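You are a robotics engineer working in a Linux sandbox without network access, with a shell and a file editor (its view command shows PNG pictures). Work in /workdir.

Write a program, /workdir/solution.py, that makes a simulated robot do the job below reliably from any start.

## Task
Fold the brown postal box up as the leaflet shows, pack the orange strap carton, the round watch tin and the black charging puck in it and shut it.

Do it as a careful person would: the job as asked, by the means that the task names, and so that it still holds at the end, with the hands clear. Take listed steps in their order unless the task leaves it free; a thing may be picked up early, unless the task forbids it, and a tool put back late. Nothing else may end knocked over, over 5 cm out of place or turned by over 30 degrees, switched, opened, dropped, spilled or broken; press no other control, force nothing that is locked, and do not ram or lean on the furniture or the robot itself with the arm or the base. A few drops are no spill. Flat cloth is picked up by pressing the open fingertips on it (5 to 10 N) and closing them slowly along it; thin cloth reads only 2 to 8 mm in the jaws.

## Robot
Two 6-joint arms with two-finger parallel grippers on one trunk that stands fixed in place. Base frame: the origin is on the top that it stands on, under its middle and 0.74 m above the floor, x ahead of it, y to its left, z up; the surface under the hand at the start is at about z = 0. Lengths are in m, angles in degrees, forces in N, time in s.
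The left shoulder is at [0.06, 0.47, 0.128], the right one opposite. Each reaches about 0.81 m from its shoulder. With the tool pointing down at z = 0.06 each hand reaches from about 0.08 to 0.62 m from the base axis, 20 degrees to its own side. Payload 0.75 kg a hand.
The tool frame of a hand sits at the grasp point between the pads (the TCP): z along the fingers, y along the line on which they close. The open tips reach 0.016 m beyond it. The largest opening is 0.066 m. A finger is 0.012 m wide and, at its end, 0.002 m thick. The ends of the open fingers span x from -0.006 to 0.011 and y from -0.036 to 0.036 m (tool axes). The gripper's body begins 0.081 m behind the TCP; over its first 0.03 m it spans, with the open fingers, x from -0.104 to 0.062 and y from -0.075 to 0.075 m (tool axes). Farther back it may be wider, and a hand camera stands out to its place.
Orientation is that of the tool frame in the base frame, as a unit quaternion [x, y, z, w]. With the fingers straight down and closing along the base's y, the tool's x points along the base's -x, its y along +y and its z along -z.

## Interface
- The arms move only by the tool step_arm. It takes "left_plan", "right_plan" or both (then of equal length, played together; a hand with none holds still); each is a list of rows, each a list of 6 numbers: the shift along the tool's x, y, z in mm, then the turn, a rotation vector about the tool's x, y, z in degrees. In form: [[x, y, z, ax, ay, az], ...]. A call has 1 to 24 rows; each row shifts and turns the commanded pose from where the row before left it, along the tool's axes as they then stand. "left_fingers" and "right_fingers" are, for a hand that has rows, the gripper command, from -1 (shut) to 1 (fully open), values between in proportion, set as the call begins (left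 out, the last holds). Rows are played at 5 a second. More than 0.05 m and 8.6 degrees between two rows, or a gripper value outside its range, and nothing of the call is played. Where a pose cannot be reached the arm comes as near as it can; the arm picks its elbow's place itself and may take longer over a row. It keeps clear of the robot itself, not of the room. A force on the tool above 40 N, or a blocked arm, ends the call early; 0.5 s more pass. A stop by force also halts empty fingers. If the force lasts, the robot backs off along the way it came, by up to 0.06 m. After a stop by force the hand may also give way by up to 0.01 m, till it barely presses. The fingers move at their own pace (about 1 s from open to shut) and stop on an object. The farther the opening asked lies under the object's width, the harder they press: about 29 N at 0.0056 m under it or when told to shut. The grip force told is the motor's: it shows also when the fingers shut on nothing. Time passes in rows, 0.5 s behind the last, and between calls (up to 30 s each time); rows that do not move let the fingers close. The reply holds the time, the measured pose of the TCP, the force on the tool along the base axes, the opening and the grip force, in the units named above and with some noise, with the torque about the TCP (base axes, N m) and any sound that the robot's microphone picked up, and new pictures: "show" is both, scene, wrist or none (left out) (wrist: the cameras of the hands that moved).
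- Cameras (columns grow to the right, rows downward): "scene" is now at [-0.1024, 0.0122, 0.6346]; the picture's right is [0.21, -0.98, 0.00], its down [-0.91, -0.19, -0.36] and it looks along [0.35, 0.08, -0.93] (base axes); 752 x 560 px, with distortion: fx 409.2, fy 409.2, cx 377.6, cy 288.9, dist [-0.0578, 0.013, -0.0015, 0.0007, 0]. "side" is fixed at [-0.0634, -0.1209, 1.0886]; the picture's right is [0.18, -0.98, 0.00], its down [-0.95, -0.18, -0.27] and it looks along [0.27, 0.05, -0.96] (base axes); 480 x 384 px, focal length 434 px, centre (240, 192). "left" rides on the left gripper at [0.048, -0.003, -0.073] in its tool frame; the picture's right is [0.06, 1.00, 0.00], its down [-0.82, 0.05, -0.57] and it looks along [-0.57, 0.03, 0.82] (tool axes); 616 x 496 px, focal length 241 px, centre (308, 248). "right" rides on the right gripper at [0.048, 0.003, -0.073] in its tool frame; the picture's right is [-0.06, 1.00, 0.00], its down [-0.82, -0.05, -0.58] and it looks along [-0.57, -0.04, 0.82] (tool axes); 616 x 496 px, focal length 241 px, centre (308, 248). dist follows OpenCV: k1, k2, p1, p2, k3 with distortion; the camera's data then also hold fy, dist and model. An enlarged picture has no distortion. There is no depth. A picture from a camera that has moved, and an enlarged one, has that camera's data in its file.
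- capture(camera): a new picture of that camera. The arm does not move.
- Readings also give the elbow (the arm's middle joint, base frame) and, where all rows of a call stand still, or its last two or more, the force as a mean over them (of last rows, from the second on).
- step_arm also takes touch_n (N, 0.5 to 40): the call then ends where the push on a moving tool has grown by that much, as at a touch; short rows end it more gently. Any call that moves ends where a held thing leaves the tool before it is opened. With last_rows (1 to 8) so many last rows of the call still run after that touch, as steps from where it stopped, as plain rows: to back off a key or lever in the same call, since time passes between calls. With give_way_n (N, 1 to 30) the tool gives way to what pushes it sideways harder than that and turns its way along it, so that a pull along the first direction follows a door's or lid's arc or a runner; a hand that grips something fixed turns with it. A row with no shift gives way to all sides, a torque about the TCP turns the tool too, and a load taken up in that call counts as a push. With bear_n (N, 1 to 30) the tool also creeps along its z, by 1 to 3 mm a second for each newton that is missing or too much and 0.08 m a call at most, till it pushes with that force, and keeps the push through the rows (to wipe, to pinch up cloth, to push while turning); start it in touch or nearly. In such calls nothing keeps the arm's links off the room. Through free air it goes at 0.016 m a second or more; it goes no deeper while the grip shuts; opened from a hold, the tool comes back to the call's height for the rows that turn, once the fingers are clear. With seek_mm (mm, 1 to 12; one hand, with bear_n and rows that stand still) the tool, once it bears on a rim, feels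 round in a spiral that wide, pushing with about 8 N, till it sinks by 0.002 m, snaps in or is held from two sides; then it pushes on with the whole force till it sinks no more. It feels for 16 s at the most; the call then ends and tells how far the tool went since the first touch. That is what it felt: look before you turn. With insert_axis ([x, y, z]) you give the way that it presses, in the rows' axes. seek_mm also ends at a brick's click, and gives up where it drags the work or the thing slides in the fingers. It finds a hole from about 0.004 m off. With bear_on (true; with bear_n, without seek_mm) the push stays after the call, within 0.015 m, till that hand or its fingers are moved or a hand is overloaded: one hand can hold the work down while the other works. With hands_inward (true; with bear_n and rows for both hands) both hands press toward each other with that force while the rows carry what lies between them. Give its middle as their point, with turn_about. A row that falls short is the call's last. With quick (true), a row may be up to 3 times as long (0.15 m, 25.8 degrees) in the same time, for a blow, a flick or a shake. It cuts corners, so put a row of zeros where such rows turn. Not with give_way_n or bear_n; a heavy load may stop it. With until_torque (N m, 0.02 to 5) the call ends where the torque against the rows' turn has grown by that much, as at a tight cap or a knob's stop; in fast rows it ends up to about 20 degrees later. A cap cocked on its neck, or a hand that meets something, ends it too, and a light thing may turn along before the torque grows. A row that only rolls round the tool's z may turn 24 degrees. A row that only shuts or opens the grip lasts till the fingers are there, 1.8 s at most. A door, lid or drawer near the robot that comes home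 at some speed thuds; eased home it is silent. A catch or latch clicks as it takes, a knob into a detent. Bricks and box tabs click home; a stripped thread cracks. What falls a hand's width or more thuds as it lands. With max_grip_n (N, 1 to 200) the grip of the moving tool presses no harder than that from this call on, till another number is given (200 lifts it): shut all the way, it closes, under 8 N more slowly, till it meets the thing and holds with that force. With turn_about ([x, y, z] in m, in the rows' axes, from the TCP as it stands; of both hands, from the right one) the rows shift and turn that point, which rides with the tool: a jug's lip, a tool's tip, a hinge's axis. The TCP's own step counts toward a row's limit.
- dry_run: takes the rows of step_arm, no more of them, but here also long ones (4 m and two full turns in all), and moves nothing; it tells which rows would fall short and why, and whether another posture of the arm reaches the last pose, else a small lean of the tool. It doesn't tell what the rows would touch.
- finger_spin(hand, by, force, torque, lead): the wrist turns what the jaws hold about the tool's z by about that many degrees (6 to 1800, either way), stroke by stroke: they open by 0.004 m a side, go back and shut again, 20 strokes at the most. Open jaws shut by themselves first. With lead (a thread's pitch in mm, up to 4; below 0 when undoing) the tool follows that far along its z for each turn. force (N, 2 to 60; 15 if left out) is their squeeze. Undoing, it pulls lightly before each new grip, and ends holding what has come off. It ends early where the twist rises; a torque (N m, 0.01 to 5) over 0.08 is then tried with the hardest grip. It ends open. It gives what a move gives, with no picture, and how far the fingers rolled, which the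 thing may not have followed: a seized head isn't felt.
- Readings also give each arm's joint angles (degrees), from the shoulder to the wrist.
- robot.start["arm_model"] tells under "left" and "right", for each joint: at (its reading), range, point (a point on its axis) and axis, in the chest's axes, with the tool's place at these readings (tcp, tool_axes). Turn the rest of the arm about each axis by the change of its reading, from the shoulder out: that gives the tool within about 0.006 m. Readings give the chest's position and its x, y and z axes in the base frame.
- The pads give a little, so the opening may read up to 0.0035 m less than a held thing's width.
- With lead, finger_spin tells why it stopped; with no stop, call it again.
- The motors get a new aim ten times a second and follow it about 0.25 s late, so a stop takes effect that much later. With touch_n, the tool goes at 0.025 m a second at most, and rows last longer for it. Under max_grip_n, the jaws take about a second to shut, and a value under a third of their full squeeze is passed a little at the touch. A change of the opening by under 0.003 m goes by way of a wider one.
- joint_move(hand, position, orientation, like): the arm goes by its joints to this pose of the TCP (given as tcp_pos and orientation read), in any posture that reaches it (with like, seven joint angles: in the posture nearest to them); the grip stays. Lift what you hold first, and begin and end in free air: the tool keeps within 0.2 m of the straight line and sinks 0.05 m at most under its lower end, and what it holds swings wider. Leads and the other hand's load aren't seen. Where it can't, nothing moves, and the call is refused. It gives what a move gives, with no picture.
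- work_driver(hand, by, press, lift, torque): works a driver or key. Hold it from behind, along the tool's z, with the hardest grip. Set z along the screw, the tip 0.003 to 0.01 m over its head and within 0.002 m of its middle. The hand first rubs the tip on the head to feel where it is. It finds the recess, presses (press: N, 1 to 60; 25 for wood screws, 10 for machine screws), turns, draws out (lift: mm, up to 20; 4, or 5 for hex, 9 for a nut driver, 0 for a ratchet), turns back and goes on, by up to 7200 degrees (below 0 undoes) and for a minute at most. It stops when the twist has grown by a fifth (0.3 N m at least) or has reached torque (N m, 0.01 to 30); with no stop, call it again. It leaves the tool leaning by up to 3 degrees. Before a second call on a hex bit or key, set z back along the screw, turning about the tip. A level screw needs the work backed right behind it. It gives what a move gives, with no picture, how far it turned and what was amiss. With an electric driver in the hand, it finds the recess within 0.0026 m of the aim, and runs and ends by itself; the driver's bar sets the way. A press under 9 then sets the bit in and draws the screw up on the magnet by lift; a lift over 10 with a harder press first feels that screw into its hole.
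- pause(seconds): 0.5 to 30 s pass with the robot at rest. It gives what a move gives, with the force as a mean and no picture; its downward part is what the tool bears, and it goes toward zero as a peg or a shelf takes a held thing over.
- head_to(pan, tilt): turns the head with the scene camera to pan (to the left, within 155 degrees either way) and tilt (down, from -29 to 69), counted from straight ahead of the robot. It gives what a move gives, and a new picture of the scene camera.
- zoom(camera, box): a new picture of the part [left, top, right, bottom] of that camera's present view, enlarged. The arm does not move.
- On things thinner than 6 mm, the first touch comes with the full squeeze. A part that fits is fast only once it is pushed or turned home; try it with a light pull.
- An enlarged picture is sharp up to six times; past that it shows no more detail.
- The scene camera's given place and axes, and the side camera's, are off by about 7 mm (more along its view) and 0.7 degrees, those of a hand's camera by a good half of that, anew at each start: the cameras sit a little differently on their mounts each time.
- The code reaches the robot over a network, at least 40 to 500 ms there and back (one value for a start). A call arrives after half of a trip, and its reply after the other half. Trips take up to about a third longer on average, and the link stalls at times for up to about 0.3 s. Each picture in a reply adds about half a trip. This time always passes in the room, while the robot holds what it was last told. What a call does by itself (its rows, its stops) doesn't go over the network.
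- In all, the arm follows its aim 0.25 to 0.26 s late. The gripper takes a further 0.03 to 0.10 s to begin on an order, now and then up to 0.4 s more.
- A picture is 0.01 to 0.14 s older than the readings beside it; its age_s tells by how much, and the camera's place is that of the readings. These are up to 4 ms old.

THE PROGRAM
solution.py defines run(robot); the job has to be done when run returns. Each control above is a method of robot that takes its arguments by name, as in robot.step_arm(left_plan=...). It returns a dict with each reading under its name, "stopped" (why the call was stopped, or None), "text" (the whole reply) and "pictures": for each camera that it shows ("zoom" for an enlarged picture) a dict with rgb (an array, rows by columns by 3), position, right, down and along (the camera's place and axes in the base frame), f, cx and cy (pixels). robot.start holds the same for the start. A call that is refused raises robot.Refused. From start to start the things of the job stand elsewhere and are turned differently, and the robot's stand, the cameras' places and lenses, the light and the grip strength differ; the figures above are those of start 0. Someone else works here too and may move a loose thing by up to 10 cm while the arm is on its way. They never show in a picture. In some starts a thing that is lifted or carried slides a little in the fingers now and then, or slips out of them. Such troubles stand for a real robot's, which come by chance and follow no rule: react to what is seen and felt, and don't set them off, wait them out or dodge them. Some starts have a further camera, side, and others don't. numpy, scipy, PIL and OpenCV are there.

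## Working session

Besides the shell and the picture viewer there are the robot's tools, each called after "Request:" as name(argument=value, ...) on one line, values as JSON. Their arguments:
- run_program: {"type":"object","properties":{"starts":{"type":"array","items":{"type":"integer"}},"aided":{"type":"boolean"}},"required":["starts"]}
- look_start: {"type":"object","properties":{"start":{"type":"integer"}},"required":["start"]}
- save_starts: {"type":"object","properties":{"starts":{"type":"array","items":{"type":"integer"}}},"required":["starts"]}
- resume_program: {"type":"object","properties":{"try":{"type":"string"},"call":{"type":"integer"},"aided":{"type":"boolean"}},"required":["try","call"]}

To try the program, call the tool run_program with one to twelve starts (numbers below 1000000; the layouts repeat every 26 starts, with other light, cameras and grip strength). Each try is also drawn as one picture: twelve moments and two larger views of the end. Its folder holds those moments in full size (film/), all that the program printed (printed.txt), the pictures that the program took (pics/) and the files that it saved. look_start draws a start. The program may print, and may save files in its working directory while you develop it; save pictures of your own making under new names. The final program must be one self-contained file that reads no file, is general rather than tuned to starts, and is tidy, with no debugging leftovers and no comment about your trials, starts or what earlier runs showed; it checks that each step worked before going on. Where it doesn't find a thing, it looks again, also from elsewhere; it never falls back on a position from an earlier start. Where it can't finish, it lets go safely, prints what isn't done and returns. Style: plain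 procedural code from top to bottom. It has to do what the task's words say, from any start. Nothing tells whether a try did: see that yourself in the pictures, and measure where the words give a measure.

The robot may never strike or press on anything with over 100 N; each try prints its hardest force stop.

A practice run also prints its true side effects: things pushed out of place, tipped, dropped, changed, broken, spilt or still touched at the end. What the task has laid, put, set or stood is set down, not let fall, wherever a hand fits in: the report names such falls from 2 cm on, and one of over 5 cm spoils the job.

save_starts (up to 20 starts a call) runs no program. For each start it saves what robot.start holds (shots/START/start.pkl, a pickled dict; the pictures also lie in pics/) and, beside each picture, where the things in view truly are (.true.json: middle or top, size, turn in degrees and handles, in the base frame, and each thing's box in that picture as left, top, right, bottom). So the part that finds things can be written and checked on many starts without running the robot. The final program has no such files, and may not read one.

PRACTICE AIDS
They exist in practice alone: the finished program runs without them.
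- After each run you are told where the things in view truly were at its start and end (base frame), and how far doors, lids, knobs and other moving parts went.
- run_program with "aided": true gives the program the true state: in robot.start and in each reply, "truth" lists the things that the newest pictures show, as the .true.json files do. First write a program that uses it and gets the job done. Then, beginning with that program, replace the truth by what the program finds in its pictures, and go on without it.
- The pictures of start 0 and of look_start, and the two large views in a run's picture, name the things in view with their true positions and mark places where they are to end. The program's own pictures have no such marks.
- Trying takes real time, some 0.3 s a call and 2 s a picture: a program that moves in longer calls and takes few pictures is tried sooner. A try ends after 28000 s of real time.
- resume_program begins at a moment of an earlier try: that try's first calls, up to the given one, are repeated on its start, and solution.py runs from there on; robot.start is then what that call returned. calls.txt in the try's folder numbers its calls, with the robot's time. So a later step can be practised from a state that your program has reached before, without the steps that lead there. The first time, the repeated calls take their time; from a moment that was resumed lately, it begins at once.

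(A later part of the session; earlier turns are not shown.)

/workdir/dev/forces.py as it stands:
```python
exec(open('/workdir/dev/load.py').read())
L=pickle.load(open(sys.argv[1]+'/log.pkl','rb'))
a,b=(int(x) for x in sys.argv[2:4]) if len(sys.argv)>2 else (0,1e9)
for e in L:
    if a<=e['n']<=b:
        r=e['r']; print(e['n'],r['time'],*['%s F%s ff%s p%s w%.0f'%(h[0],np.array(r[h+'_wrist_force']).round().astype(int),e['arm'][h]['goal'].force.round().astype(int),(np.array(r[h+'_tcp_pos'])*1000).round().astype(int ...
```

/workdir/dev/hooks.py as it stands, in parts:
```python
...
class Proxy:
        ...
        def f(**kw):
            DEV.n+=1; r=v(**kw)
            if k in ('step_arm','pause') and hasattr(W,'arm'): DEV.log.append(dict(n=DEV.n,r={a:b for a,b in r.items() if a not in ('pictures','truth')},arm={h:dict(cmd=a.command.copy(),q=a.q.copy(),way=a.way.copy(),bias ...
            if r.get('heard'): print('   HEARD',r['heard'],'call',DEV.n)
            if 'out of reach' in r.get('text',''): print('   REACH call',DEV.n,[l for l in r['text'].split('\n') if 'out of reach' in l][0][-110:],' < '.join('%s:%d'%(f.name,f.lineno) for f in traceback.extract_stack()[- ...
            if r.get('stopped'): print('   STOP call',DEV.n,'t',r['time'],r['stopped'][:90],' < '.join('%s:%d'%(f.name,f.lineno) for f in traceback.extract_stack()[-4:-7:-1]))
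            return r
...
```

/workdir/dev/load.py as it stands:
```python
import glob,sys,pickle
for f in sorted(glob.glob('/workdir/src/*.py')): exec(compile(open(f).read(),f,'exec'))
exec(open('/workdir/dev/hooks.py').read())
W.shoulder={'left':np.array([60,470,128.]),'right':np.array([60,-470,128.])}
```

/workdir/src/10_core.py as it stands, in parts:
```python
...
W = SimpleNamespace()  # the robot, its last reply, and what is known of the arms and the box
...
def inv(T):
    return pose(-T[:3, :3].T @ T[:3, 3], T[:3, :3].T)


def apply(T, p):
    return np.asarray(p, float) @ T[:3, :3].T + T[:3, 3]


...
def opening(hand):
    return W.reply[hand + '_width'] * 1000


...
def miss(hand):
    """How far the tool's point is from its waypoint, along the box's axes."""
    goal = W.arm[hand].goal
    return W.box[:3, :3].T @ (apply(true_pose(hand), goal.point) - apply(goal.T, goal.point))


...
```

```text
truly, parts that move: brown postal box lid flap turns from 90 (shut) to 0 (open) degrees: 0 at the start, -33.3 to 118.2 on the way, 87.4 at the end; brown postal box left lid wing turns from 90 (shut) to 0 (open) degrees: 0 at the start, 0 to 147.7 on the way, 87.7 at the end; brown postal box lid turns from 90 (shut) to 0 (open) degrees: 0 at the start, -8.9 to 92.1 on the way, 92.1 at the end; brown postal box right lid wing turns from 90 (shut) to 0 (open) degrees: 0 at the start, 0 to 144.8 on the way, 87.8 at the end; brown postal box left back ear turns from 90 (shut) to 0 (open) degrees: 0 at the start, -5.3 to 147.3 on the way, 89.4 at the end; brown postal box back wall turns from 90 (shut) to 0 (open) degrees: -0 at the start, -0.9 to 90.5 on the way, 87.3 at the end; brown postal box right back ear turns from 90 (shut) to 0 (open) degrees: 0 at the start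, -5.4 to 147.2 on the way, 89.4 at the end; brown postal box right side turns from 90 (shut) to 0 (open) degrees: 0 at the start, 0 to 138.3 on the way, 89.7 at the end
== mark 10 call 698 t 1154.9

start 35: the program ran to its end; ended at 1348 s after 707 calls; force stops 0; side effects: none; picture: runs/054_start35/film.png
truly, at the start (base frame, m): brown postal box middle [0.167, -0.087, 0.002], turned -170.0 degrees; orange strap carton middle [0.207, 0.292, 0.013], turned 88.0 degrees; brown postal box inside top [0.168, -0.089, 0.003], turned -170.0 degrees; round watch tin middle [0.131, 0.299, 0.014], turned 85.0 degrees; black charging puck middle [0.279, 0.286, 0.013], turned 85.0 degrees; brown postal box lid flap middle [0.214, -0.355, 0.002], turned to 0.0 degrees (shut 90.0, open 0.0); brown postal box left lid wing middle [0.298, -0.256, 0.002], turned to 0.0 degrees (shut 90.0, open 0.0); goods tray middle [0.207, 0.292, 0.006], turned 85.0 degrees; brown postal box lid middle [0.199, -0.27, 0.002], turned to 0.0 degrees (shut 90.0, open 0.0); brown postal box left back ear middle [0.292, -0.162, 0.002], turned to 0.0 degrees (shut 90.0, open 0.0); brown postal box right lid wing middle [0.101, -0.29, 0.002], turned to 0.0 degrees (shut 90.0, open 0.0); brown postal box back wall middle [0.184, -0.181, 0.002], turned to -0.0 degrees (shut 90.0, open 0.0); brown postal box left front ear middle [0.26, 0.028, 0.002], turned to -0.0 degrees (shut 90.0, open 0.0); brown postal box inner wall middle [0.142, 0.061, 0.002], turned to 0.0 degrees (shut 90.0, open 0.0); postal box leaflet middle [0.479, -0.045, 0.133], turned -74.0 degrees
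truly, at the end (base frame, m): brown postal box middle [0.177, 0.031, 0.002], turned 178.0 degrees; orange strap carton middle [0.174, 0.03, 0.012], turned 89.0 degrees; brown postal box inside top [0.177, 0.029, 0.003], turned 178.0 degrees; round watch tin middle [0.218, 0.016, 0.013], turned 137.0 degrees; black charging puck middle [0.132, 0.02, 0.012], turned 138.0 degrees; goods tray middle [0.207, 0.292, 0.006], turned 85.0 degrees; brown postal box wall top middle [0.18, 0.099, 0.05], turned to 88.4 degrees (shut 90.0, open 0.0); brown postal box front wall middle [0.18, 0.102, 0.026], turned to 89.4 degrees (shut 90.0, open 0.0); brown postal box left front ear middle [0.237, 0.097, 0.026], turned to 89.6 degrees (shut 90.0, open 0.0); brown postal box inner wall middle [0.179, 0.095, 0.026], turned to 90.7 degrees (shut 90.0, open 0.0); brown postal box lid flap middle [0.179, 0.091, 0.028], turned to 86.5 degrees (shut 90.0, open 0.0); brown postal box right front ear middle [0.122, 0.101, 0.026], turned to 89.6 degrees (shut 90.0, open 0.0); brown postal box left back ear middle [0.234, -0.04, 0.026], turned to 89.4 degrees (shut 90.0, open 0.0); brown postal box back wall middle [0.174, -0.042, 0.026], turned to 87.5 degrees (shut 90.0, open 0.0); brown postal box lid middle [0.177, 0.024, 0.049], turned to 93.2 degrees (shut 90.0, open 0.0); brown postal box left side middle [0.264, 0.027, 0.026], turned to 89.3 degrees (shut 90.0, open 0.0)
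truly, parts that move: brown postal box lid flap turns from 90 (shut) to 0 (open) degrees: 0 at the start, -33.2 to 118.5 on the way, 86.5 at the end; brown postal box left lid wing turns from 90 (shut) to 0 (open) degrees: 0 at the start, 0 to 149.3 on the way, 88.5 at the end; brown postal box lid turns from 90 (shut) to 0 (open) degrees: 0 at the start, -3.9 to 93.2 on the way, 93.2 at the end; brown postal box left back ear turns from 90 (shut) to 0 (open) degrees: 0 at the start, -6.3 to 147.1 on the way, 89.4 at the end; brown postal box right lid wing turns from 90 (shut) to 0 (open) degrees: 0 at the start, 0 to 148 on the way, 87.9 at the end; brown postal box back wall turns from 90 (shut) to 0 (open) degrees: -0 at the start, -2.1 to 90.5 on the way, 87.5 at the end; brown postal box left front ear turns from 90 (shut) to 0 (open) degrees: -0 at the start, -6.1 to 147.4 on the way, 89.6 at the end; brown postal box inner wall turns from 90 (shut) to 0 (open) degrees: 0 at the start, -0.5 to 104.7 on the way, 90.7 at the end
== mark 10 call 707 t 1348.0

start 36: the program ran to its end; ended at 1162 s after 729 calls; force stops 0; side effects: none; picture: runs/054_start36/film.png
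truly, at the start (base frame, m): brown postal box middle [0.17, -0.081, 0.002], turned 174.0 degrees; orange strap carton middle [0.146, 0.276, 0.013], turned -53.0 degrees; brown postal box inside top [0.17, -0.082, 0.003], turned 174.0 degrees; round watch tin middle [0.209, 0.318, 0.014], turned -56.0 degrees; black charging puck middle [0.086, 0.235, 0.013], turned -56.0 degrees; brown postal box left lid wing middle [0.251, -0.279, 0.002], turned to 0.0 degrees (shut 90.0, open 0.0); brown postal box lid flap middle [0.143, -0.352, 0.002], turned to 0.0 degrees (shut 90.0, open 0.0); brown postal box left back ear middle [0.27, -0.186, 0.002], turned to 0.0 degrees (shut 90.0, open 0.0); brown postal box lid middle [0.152, -0.266, 0.002], turned to 0.0 degrees (shut 90.0, open 0.0); goods tray middle [0.146, 0.276, 0.006], turned -56.0 degrees; postal box leaflet middle [0.408, -0.066, 0.133], turned -90.0 degrees; brown postal box back wall middle [0.161, -0.176, 0.002], turned to -0.0 degrees (shut 90.0, open 0.0); brown postal box left side middle [0.28, -0.092, 0.002], turned to 0.0 degrees (shut 90.0, open 0.0); brown postal box right lid wing middle [0.052, -0.259, 0.002], turned to 0.0 degrees (shut 90.0, open 0.0)
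truly, at the end (base frame, m): brown postal box middle [0.182, 0.032, 0.002], turned 176.0 degrees; orange strap carton middle [0.18, 0.058, 0.036], turned -87.0 degrees; brown postal box inside top [0.182, 0.031, 0.003], turned 176.0 degrees; round watch tin middle [0.209, 0.318, 0.014], turned -56.0 degrees; black charging puck middle [0.086, 0.235, 0.013], turned -56.0 degrees; brown postal box lid flap middle [0.166, -0.201, 0.099], turned to 68.9 degrees (shut 90.0, open 0.0); goods tray middle [0.146, 0.276, 0.006], turned -56.0 degrees; brown postal box left lid wing middle [0.252, -0.143, 0.069], turned to 88.6 degrees (shut 90.0, open 0.0); brown postal box lid middle [0.17, -0.142, 0.051], turned to -0.4 degrees (shut 90.0, open 0.0); brown postal box right lid wing middle [0.088, -0.132, 0.069], turned to 88.0 degrees (shut 90.0, open 0.0); brown postal box wall top middle [0.186, 0.101, 0.05], turned to 88.6 degrees (shut 90.0, open 0.0); brown postal box front wall middle [0.187, 0.104, 0.026], turned to 89.4 degrees (shut 90.0, open 0.0); brown postal box left front ear middle [0.244, 0.097, 0.026], turned to 89.6 degrees (shut 90.0, open 0.0); brown postal box inner wall middle [0.186, 0.097, 0.026], turned to 90.5 degrees (shut 90.0, open 0.0); brown postal box right front ear middle [0.129, 0.105, 0.025], turned to 89.6 degrees (shut 90.0, open 0.0); brown postal box back wall middle [0.175, -0.061, 0.012], turned to 25.7 degrees (shut 90.0, open 0.0)
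truly, parts that move: brown postal box left lid wing turns from 90 (shut) to 0 (open) degrees: 0 at the start, 0 to 149.3 on the way, 88.6 at the end; brown postal box lid flap turns from 90 (shut) to 0 (open) degrees: 0 at the start, -35.4 to 119.4 on the way, 68.9 at the end; brown postal box left back ear turns from 90 (shut) to 0 (open) degrees: 0 at the start, -6.7 to 146.9 on the way, 85.5 at the end; brown postal box lid turns from 90 (shut) to 0 (open) degrees: 0 at the start, -8.3 to 14.2 on the way, -0.4 at the end; brown postal box back wall turns from 90 (shut) to 0 (open) degrees: -0 at the start, -1.5 to 76.7 on the way, 25.7 at the end; brown postal box left side turns from 90 (shut) to 0 (open) degrees: 0 at the start, 0 to 139.1 on the way, 89.8 at the end; brown postal box right lid wing turns from 90 (shut) to 0 (open) degrees: 0 at the start, 0 to 148.4 on the way, 88 at the end; brown postal box right back ear turns from 90 (shut) to 0 (open) degrees: 0 at the start, -5.3 to 147.3 on the way, 85.8 at the end
   # end dbox 1,-1,-0 Lf=90 Rf=90 F=89 T=89 I=90 B=26 flap=69 Lw=89 Rw=88

start 37: the program ran to its end; ended at 677 s after 406 calls; force stops 0; side effects: none; picture: runs/054_start37/film.png
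truly, at the start (base frame, m): brown postal box middle [0.205, -0.108, 0.002], turned 177.0 degrees; orange strap carton middle [0.149, 0.258, 0.013], turned 110.0 degrees; brown postal box inside top [0.205, -0.109, 0.003], turned 177.0 degrees; round watch tin middle [0.076, 0.236, 0.014], turned 107.0 degrees; black charging puck middle [0.217, 0.28, 0.013], turned 107.0 degrees; brown postal box left front ear middle [0.321, -0.016, 0.002], turned to -0.0 degrees (shut 90.0, open 0.0); brown postal box wall top middle [0.212, 0.015, 0.002], turned to -0.0 degrees (shut 90.0, open 0.0); brown postal box front wall middle [0.211, -0.012, 0.002], turned to -0.0 degrees (shut 90.0, open 0.0); brown postal box inner wall middle [0.214, 0.042, 0.002], turned to 0.0 degrees (shut 90.0, open 0.0); postal box leaflet middle [0.481, -0.04, 0.133], turned -95.0 degrees; brown postal box left side middle [0.316, -0.114, 0.002], turned to 0.0 degrees (shut 90.0, open 0.0); brown postal box right front ear middle [0.1, -0.004, 0.002], turned to -0.0 degrees (shut 90.0, open 0.0); brown postal box left back ear middle [0.31, -0.209, 0.002], turned to 0.0 degrees (shut 90.0, open 0.0); brown postal box right side middle [0.095, -0.101, 0.002], turned to 0.0 degrees (shut 90.0, open 0.0); brown postal box back wall middle [0.2, -0.203, 0.002], turned to -0.0 degrees (shut 90.0, open 0.0); goods tray middle [0.149, 0.258, 0.006], turned 107.0 degrees
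truly, at the end (base frame, m): brown postal box middle [0.186, -0.13, 0.002], turned 178.0 degrees; orange strap carton middle [0.149, 0.258, 0.013], turned 110.0 degrees; brown postal box inside top [0.186, -0.131, 0.003], turned 178.0 degrees; round watch tin middle [0.076, 0.236, 0.014], turned 107.0 degrees; black charging puck middle [0.217, 0.28, 0.013], turned 107.0 degrees; brown postal box lid flap middle [0.177, -0.402, 0.002], turned to 0.6 degrees (shut 90.0, open 0.0); brown postal box left lid wing middle [0.28, -0.322, 0.002], turned to 0.3 degrees (shut 90.0, open 0.0); brown postal box lid middle [0.18, -0.316, 0.002], turned to 0.0 degrees (shut 90.0, open 0.0); brown postal box left back ear middle [0.274, -0.228, 0.025], turned to -0.8 degrees (shut 90.0, open 0.0); goods tray middle [0.149, 0.258, 0.006], turned 107.0 degrees; brown postal box right lid wing middle [0.08, -0.315, 0.002], turned to 0.3 degrees (shut 90.0, open 0.0); brown postal box back wall middle [0.183, -0.225, 0.002], turned to 0.0 degrees (shut 90.0, open 0.0); brown postal box right back ear middle [0.092, -0.222, 0.025], turned to -0.9 degrees (shut 90.0, open 0.0); brown postal box left side middle [0.277, -0.133, 0.025], turned to 80.6 degrees (shut 90.0, open 0.0); brown postal box right side middle [0.096, -0.127, 0.025], turned to 80.8 degrees (shut 90.0, open 0.0); brown postal box inner wall middle [0.189, -0.049, 0.057], turned to 71.2 degrees (shut 90.0, open 0.0)
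truly, parts that move: brown postal box left front ear turns from 90 (shut) to 0 (open) degrees: -0 at the start, -4.7 to 147.5 on the way, 86.1 at the end; brown postal box wall top turns from 90 (shut) to 0 (open) degrees: -0 at the start, -0.3 to 59.2 on the way, 30.6 at the end; brown postal box front wall turns from 90 (shut) to 0 (open) degrees: -0 at the start, -0.2 to 91 on the way, 56.2 at the end; brown postal box inner wall turns from 90 (shut) to 0 (open) degrees: 0 at the start, -0.3 to 120.3 on the way, 71.2 at the end; brown postal box left side turns from 90 (shut) to 0 (open) degrees: 0 at the start, 0 to 137.9 on the way, 80.6 at the end; brown postal box right front ear turns from 90 (shut) to 0 (open) degrees: -0 at the start, -5.4 to 147.8 on the way, 86.2 at the end; brown postal box left back ear turns from 90 (shut) to 0 (open) degrees: 0 at the start, -4.9 to 0.1 on the way, -0.8 at the end; brown postal box right side turns from 90 (shut) to 0 (open) degrees: 0 at the start, 0 to 138.4 on the way, 80.8 at the end
   # end dbox 1,0,-0 L=81 R=81 I=71

start 38: the program ran to its end; ended at 111 s after 66 calls; force stops 0; side effects: none; picture: runs/054_start38/film.png
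truly, at the start (base frame, m): brown postal box middle [0.156, -0.047, 0.002], turned 177.0 degrees; orange strap carton middle [0.115, 0.276, 0.013], turned -77.0 degrees; brown postal box inside top [0.155, -0.049, 0.003], turned 177.0 degrees; round watch tin middle [0.19, 0.289, 0.014], turned -80.0 degrees; black charging puck middle [0.044, 0.264, 0.013], turned -80.0 degrees; goods tray middle [0.115, 0.276, 0.006], turned -80.0 degrees; brown postal box left lid wing middle [0.244, -0.242, 0.002], turned to 0.0 degrees (shut 90.0, open 0.0); brown postal box lid flap middle [0.139, -0.319, 0.002], turned to 0.0 degrees (shut 90.0, open 0.0); brown postal box lid middle [0.144, -0.233, 0.002], turned to 0.0 degrees (shut 90.0, open 0.0); brown postal box left back ear middle [0.26, -0.149, 0.002], turned to 0.0 degrees (shut 90.0, open 0.0); brown postal box inner wall middle [0.165, 0.102, 0.002], turned to 0.0 degrees (shut 90.0, open 0.0); brown postal box wall top middle [0.163, 0.076, 0.002], turned to -0.0 degrees (shut 90.0, open 0.0); brown postal box left front ear middle [0.272, 0.043, 0.002], turned to -0.0 degrees (shut 90.0, open 0.0); postal box leaflet middle [0.426, 0.008, 0.133], turned -86.0 degrees; brown postal box front wall middle [0.161, 0.048, 0.002], turned to -0.0 degrees (shut 90.0, open 0.0)
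truly, at the end (base frame, m): brown postal box middle [0.156, -0.047, 0.002], turned 177.0 degrees; orange strap carton middle [0.115, 0.276, 0.013], turned -77.0 degrees; brown postal box inside top [0.155, -0.049, 0.003], turned 177.0 degrees; round watch tin middle [0.19, 0.289, 0.014], turned -80.0 degrees; black charging puck middle [0.044, 0.264, 0.013], turned -80.0 degrees; brown postal box lid flap middle [0.139, -0.319, 0.002], turned to 0.0 degrees (shut 90.0, open 0.0); brown postal box left lid wing middle [0.244, -0.242, 0.002], turned to 0.0 degrees (shut 90.0, open 0.0); goods tray middle [0.115, 0.276, 0.006], turned -80.0 degrees; brown postal box lid middle [0.144, -0.233, 0.002], turned to 0.0 degrees (shut 90.0, open 0.0); brown postal box right lid wing middle [0.044, -0.23, 0.002], turned to 0.0 degrees (shut 90.0, open 0.0); brown postal box left back ear middle [0.26, -0.149, 0.002], turned to 0.0 degrees (shut 90.0, open 0.0); brown postal box back wall middle [0.15, -0.143, 0.002], turned to -0.0 degrees (shut 90.0, open 0.0); brown postal box inner wall middle [0.165, 0.102, 0.002], turned to 0.0 degrees (shut 90.0, open 0.0); brown postal box right back ear middle [0.04, -0.136, 0.002], turned to 0.0 degrees (shut 90.0, open 0.0); brown postal box wall top middle [0.163, 0.076, 0.002], turned to -0.0 degrees (shut 90.0, open 0.0); brown postal box left side middle [0.266, -0.054, 0.002], turned to 0.0 degrees (shut 90.0, open 0.0)
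truly, parts that move: brown postal box left lid wing turns from 90 (shut) to 0 (open) degrees: 0 at the start, 0 to 0 on the way, 0 at the end; brown postal box lid flap turns from 90 (shut) to 0 (open) degrees: 0 at the start, 0 to 0 on the way, 0 at the end; brown postal box lid turns from 90 (shut) to 0 (open) degrees: 0 at the start, 0 to 0 on the way, 0 at the end; brown postal box left back ear turns from 90 (shut) to 0 (open) degrees: 0 at the start, 0 to 0 on the way, 0 at the end; brown postal box inner wall turns from 90 (shut) to 0 (open) degrees: 0 at the start, 0 to 0 on the way, 0 at the end; brown postal box wall top turns from 90 (shut) to 0 (open) degrees: -0 at the start, -0 to -0 on the way, -0 at the end; brown postal box left front ear turns from 90 (shut) to 0 (open) degrees: -0 at the start, -0 to -0 on the way, -0 at the end; brown postal box front wall turns from 90 (shut) to 0 (open) degrees: -0 at the start, -0 to -0 on the way, -0 at the end
EXC Failed('the arms could not be calibrated on the flat box') calibrate:526 < prepare:1374 < do:1463 < steps:1619

start 40: the program ran to its end; ended at 1182 s after 702 calls; force stops 0; side effects: none; picture: runs/054_start40/film.png
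truly, at the start (base frame, m): brown postal box middle [0.169, -0.034, 0.002], turned -161.0 degrees; orange strap carton middle [0.24, 0.313, 0.013], turned 104.0 degrees; brown postal box inside top [0.169, -0.035, 0.003], turned -161.0 degrees; round watch tin middle [0.165, 0.299, 0.014], turned 101.0 degrees; black charging puck middle [0.31, 0.326, 0.013], turned 101.0 degrees; goods tray middle [0.24, 0.313, 0.006], turned 101.0 degrees; brown postal box lid flap middle [0.255, -0.292, 0.002], turned to 0.0 degrees (shut 90.0, open 0.0); brown postal box left lid wing middle [0.324, -0.181, 0.002], turned to 0.0 degrees (shut 90.0, open 0.0); brown postal box lid middle [0.228, -0.21, 0.002], turned to 0.0 degrees (shut 90.0, open 0.0); brown postal box left front ear middle [0.242, 0.094, 0.002], turned to -0.0 degrees (shut 90.0, open 0.0); brown postal box right lid wing middle [0.134, -0.245, 0.002], turned to 0.0 degrees (shut 90.0, open 0.0); brown postal box inner wall middle [0.121, 0.109, 0.002], turned to 0.0 degrees (shut 90.0, open 0.0); brown postal box wall top middle [0.129, 0.083, 0.002], turned to -0.0 degrees (shut 90.0, open 0.0); brown postal box left back ear middle [0.304, -0.089, 0.002], turned to 0.0 degrees (shut 90.0, open 0.0); brown postal box front wall middle [0.138, 0.057, 0.002], turned to -0.0 degrees (shut 90.0, open 0.0); brown postal box back wall middle [0.199, -0.124, 0.002], turned to -0.0 degrees (shut 90.0, open 0.0)
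truly, at the end (base frame, m): brown postal box middle [0.177, 0.033, 0.002], turned 177.0 degrees; orange strap carton middle [0.171, 0.033, 0.012], turned 88.0 degrees; brown postal box inside top [0.177, 0.031, 0.003], turned 177.0 degrees; round watch tin middle [0.218, 0.018, 0.013], turned 148.0 degrees; black charging puck middle [0.131, 0.023, 0.012], turned 152.0 degrees; goods tray middle [0.24, 0.313, 0.006], turned 101.0 degrees; brown postal box wall top middle [0.181, 0.102, 0.05], turned to 87.4 degrees (shut 90.0, open 0.0); brown postal box front wall middle [0.181, 0.105, 0.026], turned to 89.4 degrees (shut 90.0, open 0.0); brown postal box left front ear middle [0.238, 0.099, 0.025], turned to 89.6 degrees (shut 90.0, open 0.0); brown postal box inner wall middle [0.18, 0.098, 0.026], turned to 91.7 degrees (shut 90.0, open 0.0); brown postal box lid flap middle [0.18, 0.093, 0.03], turned to 87.1 degrees (shut 90.0, open 0.0); brown postal box right front ear middle [0.124, 0.104, 0.025], turned to 89.6 degrees (shut 90.0, open 0.0); brown postal box left back ear middle [0.233, -0.038, 0.025], turned to 89.4 degrees (shut 90.0, open 0.0); brown postal box back wall middle [0.174, -0.039, 0.026], turned to 87.3 degrees (shut 90.0, open 0.0); brown postal box lid middle [0.177, 0.026, 0.05], turned to 92.5 degrees (shut 90.0, open 0.0); brown postal box left side middle [0.264, 0.029, 0.026], turned to 90.2 degrees (shut 90.0, open 0.0)
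truly, parts that move: brown postal box lid flap turns from 90 (shut) to 0 (open) degrees: 0 at the start, -33.4 to 118.6 on the way, 87.1 at the end; brown postal box left lid wing turns from 90 (shut) to 0 (open) degrees: 0 at the start, 0 to 149.4 on the way, 88.2 at the end; brown postal box lid turns from 90 (shut) to 0 (open) degrees: 0 at the start, -5.6 to 92.5 on the way, 92.5 at the end; brown postal box left front ear turns from 90 (shut) to 0 (open) degrees: -0 at the start, -6.4 to 146.9 on the way, 89.6 at the end; brown postal box right lid wing turns from 90 (shut) to 0 (open) degrees: 0 at the start, 0 to 147.1 on the way, 87.9 at the end; brown postal box inner wall turns from 90 (shut) to 0 (open) degrees: 0 at the start, -0.4 to 107.4 on the way, 91.7 at the end; brown postal box wall top turns from 90 (shut) to 0 (open) degrees: -0 at the start, -0.6 to 91.2 on the way, 87.4 at the end; brown postal box left back ear turns from 90 (shut) to 0 (open) degrees: 0 at the start, -6.5 to 146.7 on the way, 89.4 at the end
== mark 10 call 702 t 1181.4

start 41: the program ran to its end; ended at 1275 s after 835 calls; force stops 1, the hardest at 47 N; side effects: none; picture: runs/054_start41/film.png
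truly, at the start (base frame, m): brown postal box middle [0.178, -0.102, 0.002], turned 146.0 degrees; orange strap carton middle [0.172, 0.243, 0.013], turned -97.0 degrees; brown postal box inside top [0.177, -0.104, 0.003], turned 146.0 degrees; round watch tin middle [0.247, 0.23, 0.014], turned -100.0 degrees; black charging puck middle [0.101, 0.254, 0.013], turned -100.0 degrees; brown postal box wall top middle [0.246, 0.0, 0.002], turned to -0.0 degrees (shut 90.0, open 0.0); brown postal box inner wall middle [0.261, 0.023, 0.002], turned to 0.0 degrees (shut 90.0, open 0.0); brown postal box front wall middle [0.23, -0.022, 0.002], turned to -0.0 degrees (shut 90.0, open 0.0); brown postal box left front ear middle [0.323, -0.082, 0.002], turned to -0.0 degrees (shut 90.0, open 0.0); postal box leaflet middle [0.483, -0.093, 0.133], turned -99.0 degrees; brown postal box left side middle [0.27, -0.163, 0.002], turned to 0.0 degrees (shut 90.0, open 0.0); brown postal box right front ear middle [0.139, 0.04, 0.002], turned to -0.0 degrees (shut 90.0, open 0.0); brown postal box right side middle [0.085, -0.041, 0.002], turned to 0.0 degrees (shut 90.0, open 0.0); brown postal box back wall middle [0.125, -0.182, 0.002], turned to -0.0 degrees (shut 90.0, open 0.0); brown postal box left back ear middle [0.217, -0.243, 0.002], turned to 0.0 degrees (shut 90.0, open 0.0); goods tray middle [0.172, 0.243, 0.006], turned -100.0 degrees
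truly, at the end (base frame, m): brown postal box middle [0.178, 0.029, 0.002], turned 179.0 degrees; orange strap carton middle [0.174, 0.027, 0.012], turned -92.0 degrees; brown postal box inside top [0.178, 0.027, 0.003], turned 179.0 degrees; round watch tin middle [0.219, 0.016, 0.013], turned -47.0 degrees; black charging puck middle [0.133, 0.018, 0.012], turned -46.0 degrees; goods tray middle [0.172, 0.242, 0.006], turned -100.0 degrees; brown postal box wall top middle [0.18, 0.097, 0.05], turned to 89.9 degrees (shut 90.0, open 0.0); brown postal box front wall middle [0.18, 0.1, 0.026], turned to 89.4 degrees (shut 90.0, open 0.0); brown postal box left front ear middle [0.237, 0.096, 0.026], turned to 89.6 degrees (shut 90.0, open 0.0); brown postal box inner wall middle [0.18, 0.093, 0.026], turned to 89.3 degrees (shut 90.0, open 0.0); brown postal box lid flap middle [0.18, 0.089, 0.028], turned to 86.3 degrees (shut 90.0, open 0.0); brown postal box right front ear middle [0.123, 0.098, 0.025], turned to 89.6 degrees (shut 90.0, open 0.0); brown postal box left back ear middle [0.236, -0.041, 0.026], turned to 89.4 degrees (shut 90.0, open 0.0); postal box leaflet middle [0.483, -0.093, 0.133], turned -99.0 degrees; brown postal box back wall middle [0.176, -0.044, 0.026], turned to 87.4 degrees (shut 90.0, open 0.0); brown postal box lid middle [0.178, 0.022, 0.049], turned to 93.4 degrees (shut 90.0, open 0.0)
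truly, parts that move: brown postal box wall top turns from 90 (shut) to 0 (open) degrees: -0 at the start, -0.4 to 101.8 on the way, 89.9 at the end; brown postal box inner wall turns from 90 (shut) to 0 (open) degrees: 0 at the start, -0.5 to 107.3 on the way, 89.3 at the end; brown postal box front wall turns from 90 (shut) to 0 (open) degrees: -0 at the start, -0.2 to 91.2 on the way, 89.4 at the end; brown postal box left front ear turns from 90 (shut) to 0 (open) degrees: -0 at the start, -4.6 to 148.5 on the way, 89.6 at the end; brown postal box left side turns from 90 (shut) to 0 (open) degrees: 0 at the start, 0 to 137.8 on the way, 90 at the end; brown postal box right front ear turns from 90 (shut) to 0 (open) degrees: -0 at the start, -3.7 to 147.8 on the way, 89.6 at the end; brown postal box right side turns from 90 (shut) to 0 (open) degrees: 0 at the start, 0 to 137.3 on the way, 90.3 at the end; brown postal box back wall turns from 90 (shut) to 0 (open) degrees: -0 at the start, -0.9 to 90.5 on the way, 87.4 at the end
== mark 10 call 835 t 1274.6
```

```bash
cd /workdir; for s in 31 37; do echo == $s; sed -n '/mark 3/,$p' runs/054_start$s/log.txt | cut -c1-170; done; echo == 36;  sed -n '/mark 7/,$p' runs/054_start36/log.txt | cut -c1-170 | head -50; echo == 30; sed -n '/mark 9/,$p' runs/054_start30/log.txt | cut -c1-210;  grep -h -E "STOP.*force|REACH" runs/054_start{13,41}/log.txt | cut -c1-200
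```

```text
== 31
== mark 3 call 186 t 298.4
> pry_up right inner 0 0 call 186
LOOK t343 191,-84,178 mv -0,6,0 sh 0.80 I=20 | err -1,0,-0.1 | true  
> pry_up right inner 0 1 call 215
LOOK t381 191,-87,178 mv -0,2,-0 sh 0.77 I=40 | err -1,1,-0.2 | true  
> raise_front call 236
LOOK t423 191,-86,178 mv 0,-0,-0 sh 0.77 F=45 | err 0,1,-0.3 | true  
== mark 4 call 264 t 426.7
> curl_top call 264
LOOK t459 190,-96,178 mv 1,10,-0 sh 0.73 F=13 T=56 | err -1,0,-0.6 | true  
> roll_in call 286
LOOK t517 188,-111,177 mv 1,15,-1 sh 0.65 F=42 | err -1,-0,-0.4 | true L=81 R=80 
> roll_in call 321
LOOK t573 188,-114,176 mv 0,3,-0 sh 0.59 F=50 | err -1,-0,-0.8 | true L=81 R=81 
EXC Failed('the panel front stays at 50 degrees') bring:1370 < fold_inner_wall:1422 < do:1463 < steps:1619
   # end dbox 1,0,1 L=81 R=81
== 37
== mark 3 call 239 t 388.0
> pry_up right inner 0 0 call 239
LOOK t432 186,-92,179 mv 0,10,0 sh 0.84 I=20 | err -0,0,0.6 | true I=21 
> pry_up right inner 0 1 call 266
LOOK t469 185,-95,179 mv 1,3,-0 sh 0.81 I=41 | err -1,0,0.5 | true I=39 
> raise_front call 286
LOOK t513 185,-96,179 mv 0,1,-0 sh 0.80 F=44 | err -0,0,0.5 | true  
== mark 4 call 314 t 517.5
> curl_top call 314
LOOK t551 184,-109,179 mv 1,13,-0 sh 0.75 F=12 T=50 | err -1,0,0.3 | true  
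> roll_in call 336
   STOP call 358 t 597.0 stopped in row 3 (left hand): the held thing left the tool; the commanded pose is now the  squeeze:922 < roll_in:1005 < g:1624
the arm was stopped in row 3 (left hand): the held thing left the tool; the commanded pose is now the measured one
LOOK t612 185,-120,178 mv -1,11,-1 sh 0.59 F=52 | err -1,0,-0.2 | true L=81 R=81 I=70 
> roll_in call 371
   STOP call 392 t 658.1 stopped in row 5 (left hand): the held thing left the tool; the commanded pose is now the  squeeze:922 < roll_in:1005 < g:1624
the arm was stopped in row 5 (left hand): the held thing left the tool; the commanded pose is now the measured one
LOOK t673 184,-130,178 mv 1,10,-0 sh 0.57 F=52 | err -1,-0,0.3 | true L=81 R=81 I=71 
EXC Failed('the panel front stays at 52 degrees') bring:1370 < fold_inner_wall:1422 < do:1463 < steps:1619
   # end dbox 1,0,-0 L=81 R=81 I=71
== 36
== mark 7 call 451 t 748.4
> twist_wing -1 153 call 453
LOOK t804 180,27,177 mv -1,-1,-1 sh 0.72 B=30 flap=-2 Lw=88 | err -1,1,0.5 | true B=31 flap=0 Lw=89 
> twist_wing 1 153 call 482
LOOK t864 180,27,178 mv -0,-1,1 sh 0.76 B=30 flap=-5 Rw=88 | err -1,2,0.3 | true B=32 flap=-7 Rw=88 
> twist_flap 120 call 509
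   REACH call 517 r as the arm can: row 22 (row 22: joint 5 at its end (1 is at the shoulder); short by 0.004 m and 0.0 degrees) twist_flap:1088 < g:1624 < <lambda>:1447
Letting go to try again: the arm was out of reach
> let_go call 517
   REACH call 519 far as the arm can: row 1 (row 1: joint 5 at its end (1 is at the shoulder); short by 0.005 m and 1.0 degrees) let_go:741 < g:1624 < bring:1367
   REACH call 521 far as the arm can: row 1 (row 1: joint 5 at its end (1 is at the shoulder); short by 0.005 m and 1.0 degrees) let_go:741 < g:1624 < bring:1367
   REACH call 524  far as the arm can: row 1 (row 1: joint 5 at its end (1 is at the shoulder); short by 0.03 m and 2.0 degrees) rest:726 < let_go:742 < g:1624
LOOK t907 180,33,178 mv 0,-6,-0 sh 0.51 B=24 flap=69 | err -1,1,-0.0 | true B=26 flap=69 
== mark 8 call 534 t 911.6
  locate strap carton 0.95 138.5 277.0 129
  locate watch tin 0.90 201.5 322.5 0
  locate charging puck 0.98 80.0 235.0 0
> pack strap carton call 537
LOOK t911 180,33,178 mv -0,0,-0 sh 0.53  | err -1,1,-0.0 | true  
  locate strap carton 0.95 138.5 277.0 129
  locate strap carton 0.98 139.5 276.0 128
  at strap carton [-0.5  2.5  3.8]
   REACH call 559 hed as far as the arm can: row 11 (row 11: the arm would meet the other arm; short by 0.011 m and 2.0 degrees) set_down:1247 < pack:1287 < g:1624
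Packing the strap carton again: the arm was out of reach
  down strap carton [-0.1 -0.1  4. ] 24.8
> let_go call 568
   REACH call 569  far as the arm can: row 1 (row 1: joint 5 at its end (1 is at the shoulder); short by 0.02 m and 1.0 degrees) rest:726 < let_go:742 < g:1624
   REACH call 570 far as the arm can: row 1 (row 1: joint 5 at its end (1 is at the shoulder); short by 0.031 m and 2.0 degrees) rest:726 < let_go:742 < g:1624
   REACH call 571 far as the arm can: row 1 (row 1: joint 5 at its end (1 is at the shoulder); short by 0.036 m and 1.0 degrees) rest:726 < let_go:742 < g:1624
LOOK t956 180,33,178 mv 0,0,0 sh 0.57  | err -1,1,0.0 | true  
  locate strap carton 0.95 137.5 278.0 128
  locate strap carton 0.98 139.0 277.0 128
  at strap carton [-2.2  2.3  2.6]
   REACH call 592 hed as far as the arm can: row 11 (row 11: the arm would meet the other arm; short by 0.005 m and 1.0 degrees) set_down:1247 < pack:1287 < g:1624
Packing the strap carton again: the arm was out of reach
  down strap carton [-2.3  3.5  2.5] 24.8
> let_go call 608
   REACH call 609  far as the arm can: row 1 (row 1: joint 5 at its end (1 is at the shoulder); short by 0.03 m and 2.0 degrees) rest:726 < let_go:742 < g:1624
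   REACH call 610 far as the arm can: row 1 (row 1: joint 5 at its end (1 is at the shoulder); short by 0.026 m and 1.0 degrees) rest:726 < let_go:742 < g:1624
   REACH call 611 far as the arm can: row 1 (row 1: joint 5 at its end (1 is at the shoulder); short by 0.033 m and 1.0 degrees) rest:726 < let_go:742 < g:1624
LOOK t1007 180,33,178 mv 0,0,0 sh 0.63  | err -1,1,0.0 | true  
  locate strap carton 0.95 138.5 276.5 128
  locate strap carton 0.97 140.0 276.0 128
  at strap carton [-1.1  1.2  1.1]
   REACH call 632 hed as far as the arm can: row 12 (row 12: the arm would meet the other arm; short by 0.009 m and 2.0 degrees) set_down:1247 < pack:1287 < g:1624
Packing the strap carton again: the arm was out of reach
  down strap carton [-1.4  4.4  2.2] 24.8
> let_go call 648
   REACH call 649 far as the arm can: row 1 (row 1: joint 5 at its end (1 is at the shoulder); short by 0.028 m and 1.0 degrees) rest:726 < let_go:742 < g:1624
   REACH call 650 far as the arm can: row 1 (row 1: joint 5 at its end (1 is at the shoulder); short by 0.023 m and 1.0 degrees) rest:726 < let_go:742 < g:1624
== 30
== mark 9 call 680 t 1329.5
> shut_lid call 680
   STOP call 696 t 1367.7 stopped in row 2 (right hand): the force on the tool passed its limit at 40 N (the reading shut_lid:1340 < g:1624 < <lambda>:1451
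Letting go to try again: the arm was stopped in row 2 (right hand): the force on the tool passed its limit at 40 N (the readings are from after the stop); the commanded pose is now the measured one
> let_go call 696
LOOK t1379 180,41,175 mv -2,-13,-1 sh 0.76 B=45 lid=22 | err -0,1,0.3 | true T=95 I=84 lid=20 Rw=79 
> shut_lid call 709
   STOP call 723 t 1418.9 stopped in row 2 (right hand): the force on the tool passed its limit at 40 N (the reading shut_lid:1340 < g:1624 < <lambda>:1451
Letting go to try again: the arm was stopped in row 2 (right hand): the force on the tool passed its limit at 40 N (the readings are from after the stop); the commanded pose is now the measured one
> let_go call 723
LOOK t1430 183,53,175 mv -2,-12,-0 sh 0.74 B=45 lid=22 | err -1,2,-0.2 | true T=95 I=84 lid=21 Rw=78 
> shut_lid call 736
   STOP call 750 t 1469.9 stopped in row 2 (right hand): the force on the tool passed its limit at 40 N (the reading shut_lid:1340 < g:1624 < <lambda>:1451
Letting go to try again: the arm was stopped in row 2 (right hand): the force on the tool passed its limit at 40 N (the readings are from after the stop); the commanded pose is now the measured one
> let_go call 750
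LOOK t1481 185,64,174 mv -1,-11,-0 sh 0.75 B=45 lid=22 | err 0,2,0.4 | true T=94 I=85 lid=21 Rw=78 
EXC Failed('the panel lid stays at 22 degrees') bring:1370 < shut_box:1451 < do:1463 < steps:1619
   # end dbox -0,-2,-0 Lf=90 Rf=90 F=89 T=94 I=85 lid=21 flap=68 Lw=88 Rw=78
   STOP call 488 t 723.3 stopped in row 2 (right hand): the force on the tool passed its limit at 44 N (the reading pry_up:836 < g:1624 < lift_edge:1433
   STOP call 646 t 1053.1 stopped in row 1 (left hand): the force on the tool passed its limit at 47 N (the readings let_go:739 < g:1624 < pack:1293
```

```bash
cd /workdir; for s in 1 13 34 36; do echo == $s; sed -n '/mark 6/,/mark 7/p' runs/054_start$s/log.txt | cut -c1-120 | grep -v "^=="; done;  echo; sed -n '/mark 7/,/mark 9/p' runs/054_start30/log.txt | grep -E "LOOK.*w=|flap=" | cut -c1-150; sed -n '/mark 8/,/mark 9/p' runs/054_start41/log.txt | grep -v LOOK | cut -c1-190 | head -30; python3 dev/forces.py runs/054_start1 $(grep "> raise_back" runs/054_start1/log.txt | awk '{print $4+3, $4+14}')
```

```text
== 1
> carry_box 9 call 353
LOOK t752 161,13,180 mv 1,1,-0 sh 0.80  | err -0,0,-0.4 | true  
> pry_up right flap 0 0 call 373
LOOK t806 161,15,180 mv -0,-2,-0 sh 0.80 flap=27 | err 0,1,0.6 | true flap=28 
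> raise_back call 402
LOOK t861 174,21,177 mv -13,-7,-3 sh 0.75 B=34 flap=11 | err -1,-0,-0.1 | true B=35 lid=-0 flap=11 
== 13
> carry_box 9 call 458
LOOK t705 162,11,180 mv 0,3,-0 sh 0.73  | err -1,1,-0.7 | true  
> pry_up right flap 0 0 call 477
   STOP call 488 t 723.3 stopped in row 2 (right hand): the force on the tool passed its limit at 44 N (the reading pry_
Letting go to try again: the arm was stopped in row 2 (right hand): the force on the tool passed its limit at 44 N (the 
> let_go call 488
LOOK t730 161,10,180 mv 0,1,0 sh 0.73 flap=-2 | err -0,1,-0.6 | true flap=0 
> carry_box 16 call 501
> pry_up right flap 0 1 call 501
LOOK t770 163,16,180 mv -1,-5,-0 sh 0.73 flap=30 | err 0,1,0.3 | true flap=28 
> raise_back call 529
LOOK t815 173,21,178 mv -10,-6,-2 sh 0.70 B=36 flap=14 | err -1,1,-0.5 | true B=36 lid=0 flap=11 
== 34
> carry_box 9 call 379
LOOK t674 163,12,180 mv -1,2,-0 sh 0.75  | err -1,0,-0.2 | true  
> pry_up right flap 0 0 call 396
LOOK t719 163,15,180 mv -0,-3,-0 sh 0.80 flap=26 | err -0,0,-0.2 | true flap=29 
> raise_back call 425
LOOK t767 174,24,178 mv -11,-9,-2 sh 0.76 B=36 flap=13 | err -0,1,-0.2 | true B=36 lid=0 flap=12 
== 36
> carry_box 9 call 383
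LOOK t656 164,14,181 mv -2,-0,1 sh 0.74  | err -1,2,-0.0 | true  
> pry_up right flap 0 0 call 399
LOOK t697 166,16,180 mv -3,-2,-1 sh 0.80 flap=28 | err -1,2,-0.6 | true flap=28 
> raise_back call 426
LOOK t744 179,26,178 mv -12,-10,-2 sh 0.65 B=33 flap=11 | err -1,1,0.0 | true B=33 lid=-0 flap=11 

LOOK t1009 177,26,176 mv -2,-3,-2 sh 0.73 B=36 flap=6 Lw=89 | err -1,1,-0.1 | true T=87 flap=4 Lw=89 
LOOK t1080 178,27,177 mv -1,-1,1 sh 0.79 B=37 flap=-4 Rw=85 | err -1,1,-0.2 | true T=87 flap=-4 Rw=86 
LOOK t1142 178,28,177 mv 0,-1,0 sh 0.74 B=28 lid=3 flap=68 | err -1,2,-0.1 | true T=87 lid=0 flap=68 
== mark 8 call 610 t 1021.8
  locate strap carton 0.95 173.0 241.0 83
  locate watch tin 0.89 249.5 228.5 0
  locate charging puck 0.97 102.5 254.0 0
> pack strap carton call 613
  locate strap carton 0.95 173.0 241.0 83
  locate strap carton 0.39 190.5 229.0 71
Packing the strap carton again: the strap carton has been moved
> let_go call 624
  locate strap carton 0.95 202.0 252.0 81
  locate strap carton 0.96 200.5 252.0 81
  at strap carton [-2.1  1.1 12.1]
Packing the strap carton again: the fingers did not get down beside the strap carton
> let_go call 645
   STOP call 646 t 1053.1 stopped in row 1 (left hand): the force on the tool passed its limit at 47 N (the readings let_go:739 < g:1624 < pack:1293
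  locate strap carton 0.95 202.0 251.5 81
  locate strap carton 0.96 200.5 252.0 81
  at strap carton [-0.9  0.2  7.3]
Packing the strap carton again: the fingers did not get down beside the strap carton
> let_go call 664
  locate strap carton 0.95 202.0 251.5 81
  locate strap carton 0.96 201.0 252.0 81
  at strap carton [0.2 0.  4.6]
  down strap carton [-1.1 -0.   1.4] 24.8
  locate strap carton 0.93 173.0 25.0 87
> pack watch tin call 712
  locate watch tin 0.89 253.5 226.0 0
  locate watch tin 0.88 251.0 226.5 0
  at watch tin [-0.1  1.8 -0.9]
  down watch tin [ 0.9 -1.7 -1.5] 52.8
405 819.5 l F[0 0 0] ff[0 0 0] p[241 401 240] w36 r F[-1 -8 19] ff[ 0  0 -6] p[ 176 -245   36] w3 
406 824.3 l F[ 1 -2  4] ff[0 0 0] p[194   4  32] w44 r F[-2 -6 17] ff[ 0  0 -6] p[ 176 -243   36] w3 
407 827.4 l F[ 1 -3 19] ff[  0   0 -23] p[193   4  20] w44 r F[-2 -5 18] ff[ 0  0 -6] p[ 176 -243   36] w3 
408 833.2 l F[ 0 -3 20] ff[  0   0 -23] p[193   4  20] w44 r F[  0 -11  -1] ff[0 0 2] p[ 180 -110  211] w2 
409 839.0 l F[ 0 -2 20] ff[  0   0 -23] p[193   4  20] w44 r F[ 1 -9  2] ff[0 0 2] p[182 -48 222] w2 
410 840.6 l F[ 0 -2 20] ff[  0   0 -23] p[193   4  20] w44 r F[ 1 -8  2] ff[0 0 2] p[182 -48 222] w2 
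411 844.1 l F[ 0 -2 21] ff[  0   0 -23] p[193   4  20] w44 r F[4 5 4] ff[ 0 -1  2] p[ 179 -160  190] w2 
412 846.1 l F[ 1 -3 22] ff[  0   0 -23] p[193   4  20] w44 r F[3 4 2] ff[ 0 -1  2] p[ 178 -160  190] w40 
413 848.0 l F[ 0 -3 22] ff[  0   0 -23] p[193   4  20] w44 r F[-1  0 -5] ff[0 0 0] p[ 174 -195  239] w40 
414 851.3 l F[ 0 -2 21] ff[  0   0 -23] p[193   4  20] w44 r F[5 3 4] ff[0 0 0] p[ 240 -393  248] w40 
416 855.5 l F[-1  0 -5] ff[0 0 0] p[193   3  26] w44 r F[1 0 3] ff[0 0 0] p[ 239 -394  245] w40 
```

```bash
cd /workdir; for d in runs/053_start* runs/054_start*; do echo $d $(grep -A1 "> curl_top" $d/log.txt | grep LOOK | sed -E 's/.*mv ([^ ]+) sh [0-9.]+ ([^|]*)\| err ([^ ]+).*/\1 \2 err \3/') '=>' $(sed -n '/> roll_in/,/mark 5/p' $d/log.txt | grep -E "LOOK|HEARD" | sed -E 's/.*mv ([^ ]+) sh [0-9.]+ ([^|]*)\| err ([^ ]+) \| true (.*)/[\1 \2 \4]/'); done; cat > dev/roll.py <<'EOF'
exec(open('/workdir/dev/load.py').read())
import re
fn=sys.argv[1]
for d in sys.argv[2:]:
    L={e['n']:e for e in pickle.load(open(d+'/log.pkl','rb'))}; txt=open(d+'/log.txt').read()
    S=pickle.load(open(d+'/shots.pkl','rb'))
    m=re.search(r'> %s.* call (\d+)'%fn,txt); n=int(m[1]); t=min(e['r']['time'] for k,e in L.items() if k>n)
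    box=[s for s in S if 'fit' in s and int(s['tag'][1:])<t][-1]['fit'][0]; W.box=box
    h='left' if box[1,1]<0 else 'right'; o=[]
    for k in range(n+1,n+27):
        if k not in L: continue
        e=L[k]; a=e['arm'][h]
        W.arm={h:SimpleNamespace(offset=a['offset'],goal=a['goal'])}; W.reply=e['r']
        g=apply(inv(box)@a['goal'].T,a['goal'].point)
        if g[2]>100: continue
        ms=miss(h); s='%.0f,%.0f(%.0f,%.0f)w%.0f'%(g[1]+71.5,g[2]-1.5,ms[1],ms[2],opening(h))
        if not o or o[-1].split('(')[0]!=s.split('(')[0]: o.append(s)
        else: o[-1]=s
    print(d[5:],' '.join(o))
EOF
python3 dev/roll.py roll_in runs/054_start{31,37,1,33,34,13}
```

```text
runs/053_start1 -1,10,0 F=13 T=55 err -0,1,0.6 => [1,3,-0 F=89 T=73 ] HEARD click, click call 316 [0,-0,0 T=88 ]
runs/053_start13 1,9,0 F=13 T=56 err -0,-0,0.7 => [1,3,-0 F=91 T=75 ] HEARD click, click call 387 [0,-1,0 T=90 ]
runs/053_start16 1,7,-0 F=13 T=59 err 0,-0,-0.8 => [1,3,0 F=91 T=74 ] HEARD click, click call 449 [0,0,0 T=86 ]
runs/053_start19 2,7,0 F=14 T=57 err -0,-0,0.6 => [3,-1,-0 F=90 T=74 ] HEARD click, click call 330 [0,-0,-0 T=88 ]
runs/053_start6 -1,8,0 F=12 T=59 err 1,-1,-0.6 => [-1,-0,0 F=90 T=75 ] HEARD click, click call 333 [-0,-1,-0 T=88 ]
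runs/054_start1 -0,5,0 F=15 T=57 err -0,-0,-0.3 => HEARD click, click call 308 [1,2,-0 F=89 ]
runs/054_start13 2,10,-0 F=16 T=54 err 0,0,-0.1 => [1,3,0 F=91 T=75 ] HEARD click, click call 410 [0,-1,0 T=90 ]
runs/054_start30 1,8,0 F=19 T=52 err -0,-0,-0.1 => [1,0,-0 F=91 ] HEARD click, click call 351 [0,0,0 ]
runs/054_start31 1,10,-0 F=13 T=56 err -1,0,-0.6 => [1,15,-1 F=42 L=81 R=80 ] [0,3,-0 F=50 L=81 R=81 ]
runs/054_start33 -0,8,-0 F=14 T=58 err -0,0,-0.2 => [-1,9,-0 F=53 L=81 R=80 ] [1,0,-0 F=90 ] HEARD click, click call 370 [0,-1,0 ]
runs/054_start34 1,7,-0 F=11 T=60 err -1,0,-0.4 => [1,0,-0 F=89 T=74 ] HEARD click, click call 332 [0,-1,0 T=89 ]
runs/054_start35 -2,9,0 F=13 T=58 err 0,-0,-0.8 => [1,3,0 F=89 T=76 ] HEARD click, click call 336 [1,-2,0 T=90 ]
runs/054_start36 1,8,0 F=14 T=58 err -1,1,0.2 => [3,2,-0 F=90 T=74 ] HEARD click, click call 334 [0,-1,0 T=90 ]
runs/054_start37 1,13,-0 F=12 T=50 err -1,0,0.3 => [-1,11,-1 F=52 L=81 R=81 I=70 ] [1,10,-0 F=52 L=81 R=81 I=71 ]
runs/054_start38 =>
runs/054_start40 0,8,0 F=12 T=59 err -0,1,0.5 => [2,4,0 F=90 T=73 ] HEARD click, click call 344 [0,-0,0 T=88 ]
runs/054_start41 1,8,0 F=17 T=53 err 1,1,-0.7 => [0,2,-0 F=53 L=81 R=81 I=50 ] [2,-1,-0 F=90 T=77 ] HEARD click, click call 399 [0,-1,0 T=89 ]
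054_start31 -72,14(1,2)w66 -46,3(-1,-1)w66 -37,4(5,8)w66 -35,12(4,3)w66 -30,22(2,2)w66 -23,29(1,2)w66 -15,34(1,1)w66 -8,36(0,0)w66 -3,37(-0,-0)w66 -2,36(2,1)w42 36,27(-7,-13)w39 30,20(-5,-10)w30 22,14(0,-3)w22 15,11(4,2)w15 8,8(7,9)w2 8,10(0,5)w56
054_start37 -72,14(1,2)w66 -46,3(-1,0)w66 -37,4(6,9)w66 -35,12(3,4)w66 -30,22(3,3)w66 -23,29(1,2)w66 -15,34(1,1)w66 -8,36(1,2)w66 -3,37(1,-0)w66 -3,36(3,1)w42 36,27(1,4)w40 30,20(-1,1)w32 22,14(-4,0)w21 15,11(0,2)w17 8,8(2,5)w8 8,10(5,14)w56
054_start1 -72,14(-2,-2)w66 -46,3(-1,-1)w66 -37,4(4,6)w66 -35,12(3,4)w66 -30,22(2,2)w66 -23,29(0,1)w66 -15,34(-0,-0)w66 -8,36(-1,-1)w66 -3,37(-0,-1)w66 -2,36(2,1)w42 36,27(-6,-11)w39 30,20(-4,-9)w29 22,14(-1,-3)w23 15,11(0,-0)w18 8,8(2,2)w8 8,10(-0,2)w56
054_start33 -72,14(-2,-2)w66 -46,3(-0,-0)w66 -37,4(4,7)w66 -35,12(3,4)w66 -30,22(2,2)w66 -23,29(1,2)w66 -15,34(-0,0)w66 -8,36(0,0)w66 -3,37(-0,-1)w66 -2,36(2,0)w42 36,27(-5,-9)w39 30,20(-1,1)w30 22,14(2,6)w22 15,11(5,8)w17 8,8(6,11)w13 8,10(6,16)w56
054_start34 -72,14(-1,-2)w66 -46,3(-1,0)w66 -37,4(5,8)w66 -35,12(5,5)w66 -30,22(1,2)w66 -23,29(1,2)w66 -15,34(-1,1)w66 -8,36(0,1)w66 -3,37(-1,0)w66 -2,36(2,0)w42 36,27(-5,-9)w39 30,20(-3,-6)w31 22,14(0,-2)w22 15,11(2,1)w18 8,8(0,3)w8 8,10(0,5)w56
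054_start13 -72,14(-1,-1)w66 -46,3(-1,-2)w66 -37,4(4,8)w66 -35,12(3,3)w66 -30,22(2,2)w66 -23,29(1,1)w66 -15,34(0,0)w66 -8,36(1,1)w66 -3,37(0,-1)w66 -3,36(2,2)w42 36,27(-6,-10)w39 30,20(-3,-6)w31 22,14(-0,-2)w22 15,11(2,0)w16 8,8(2,3)w8 8,10(-1,1)w56
```

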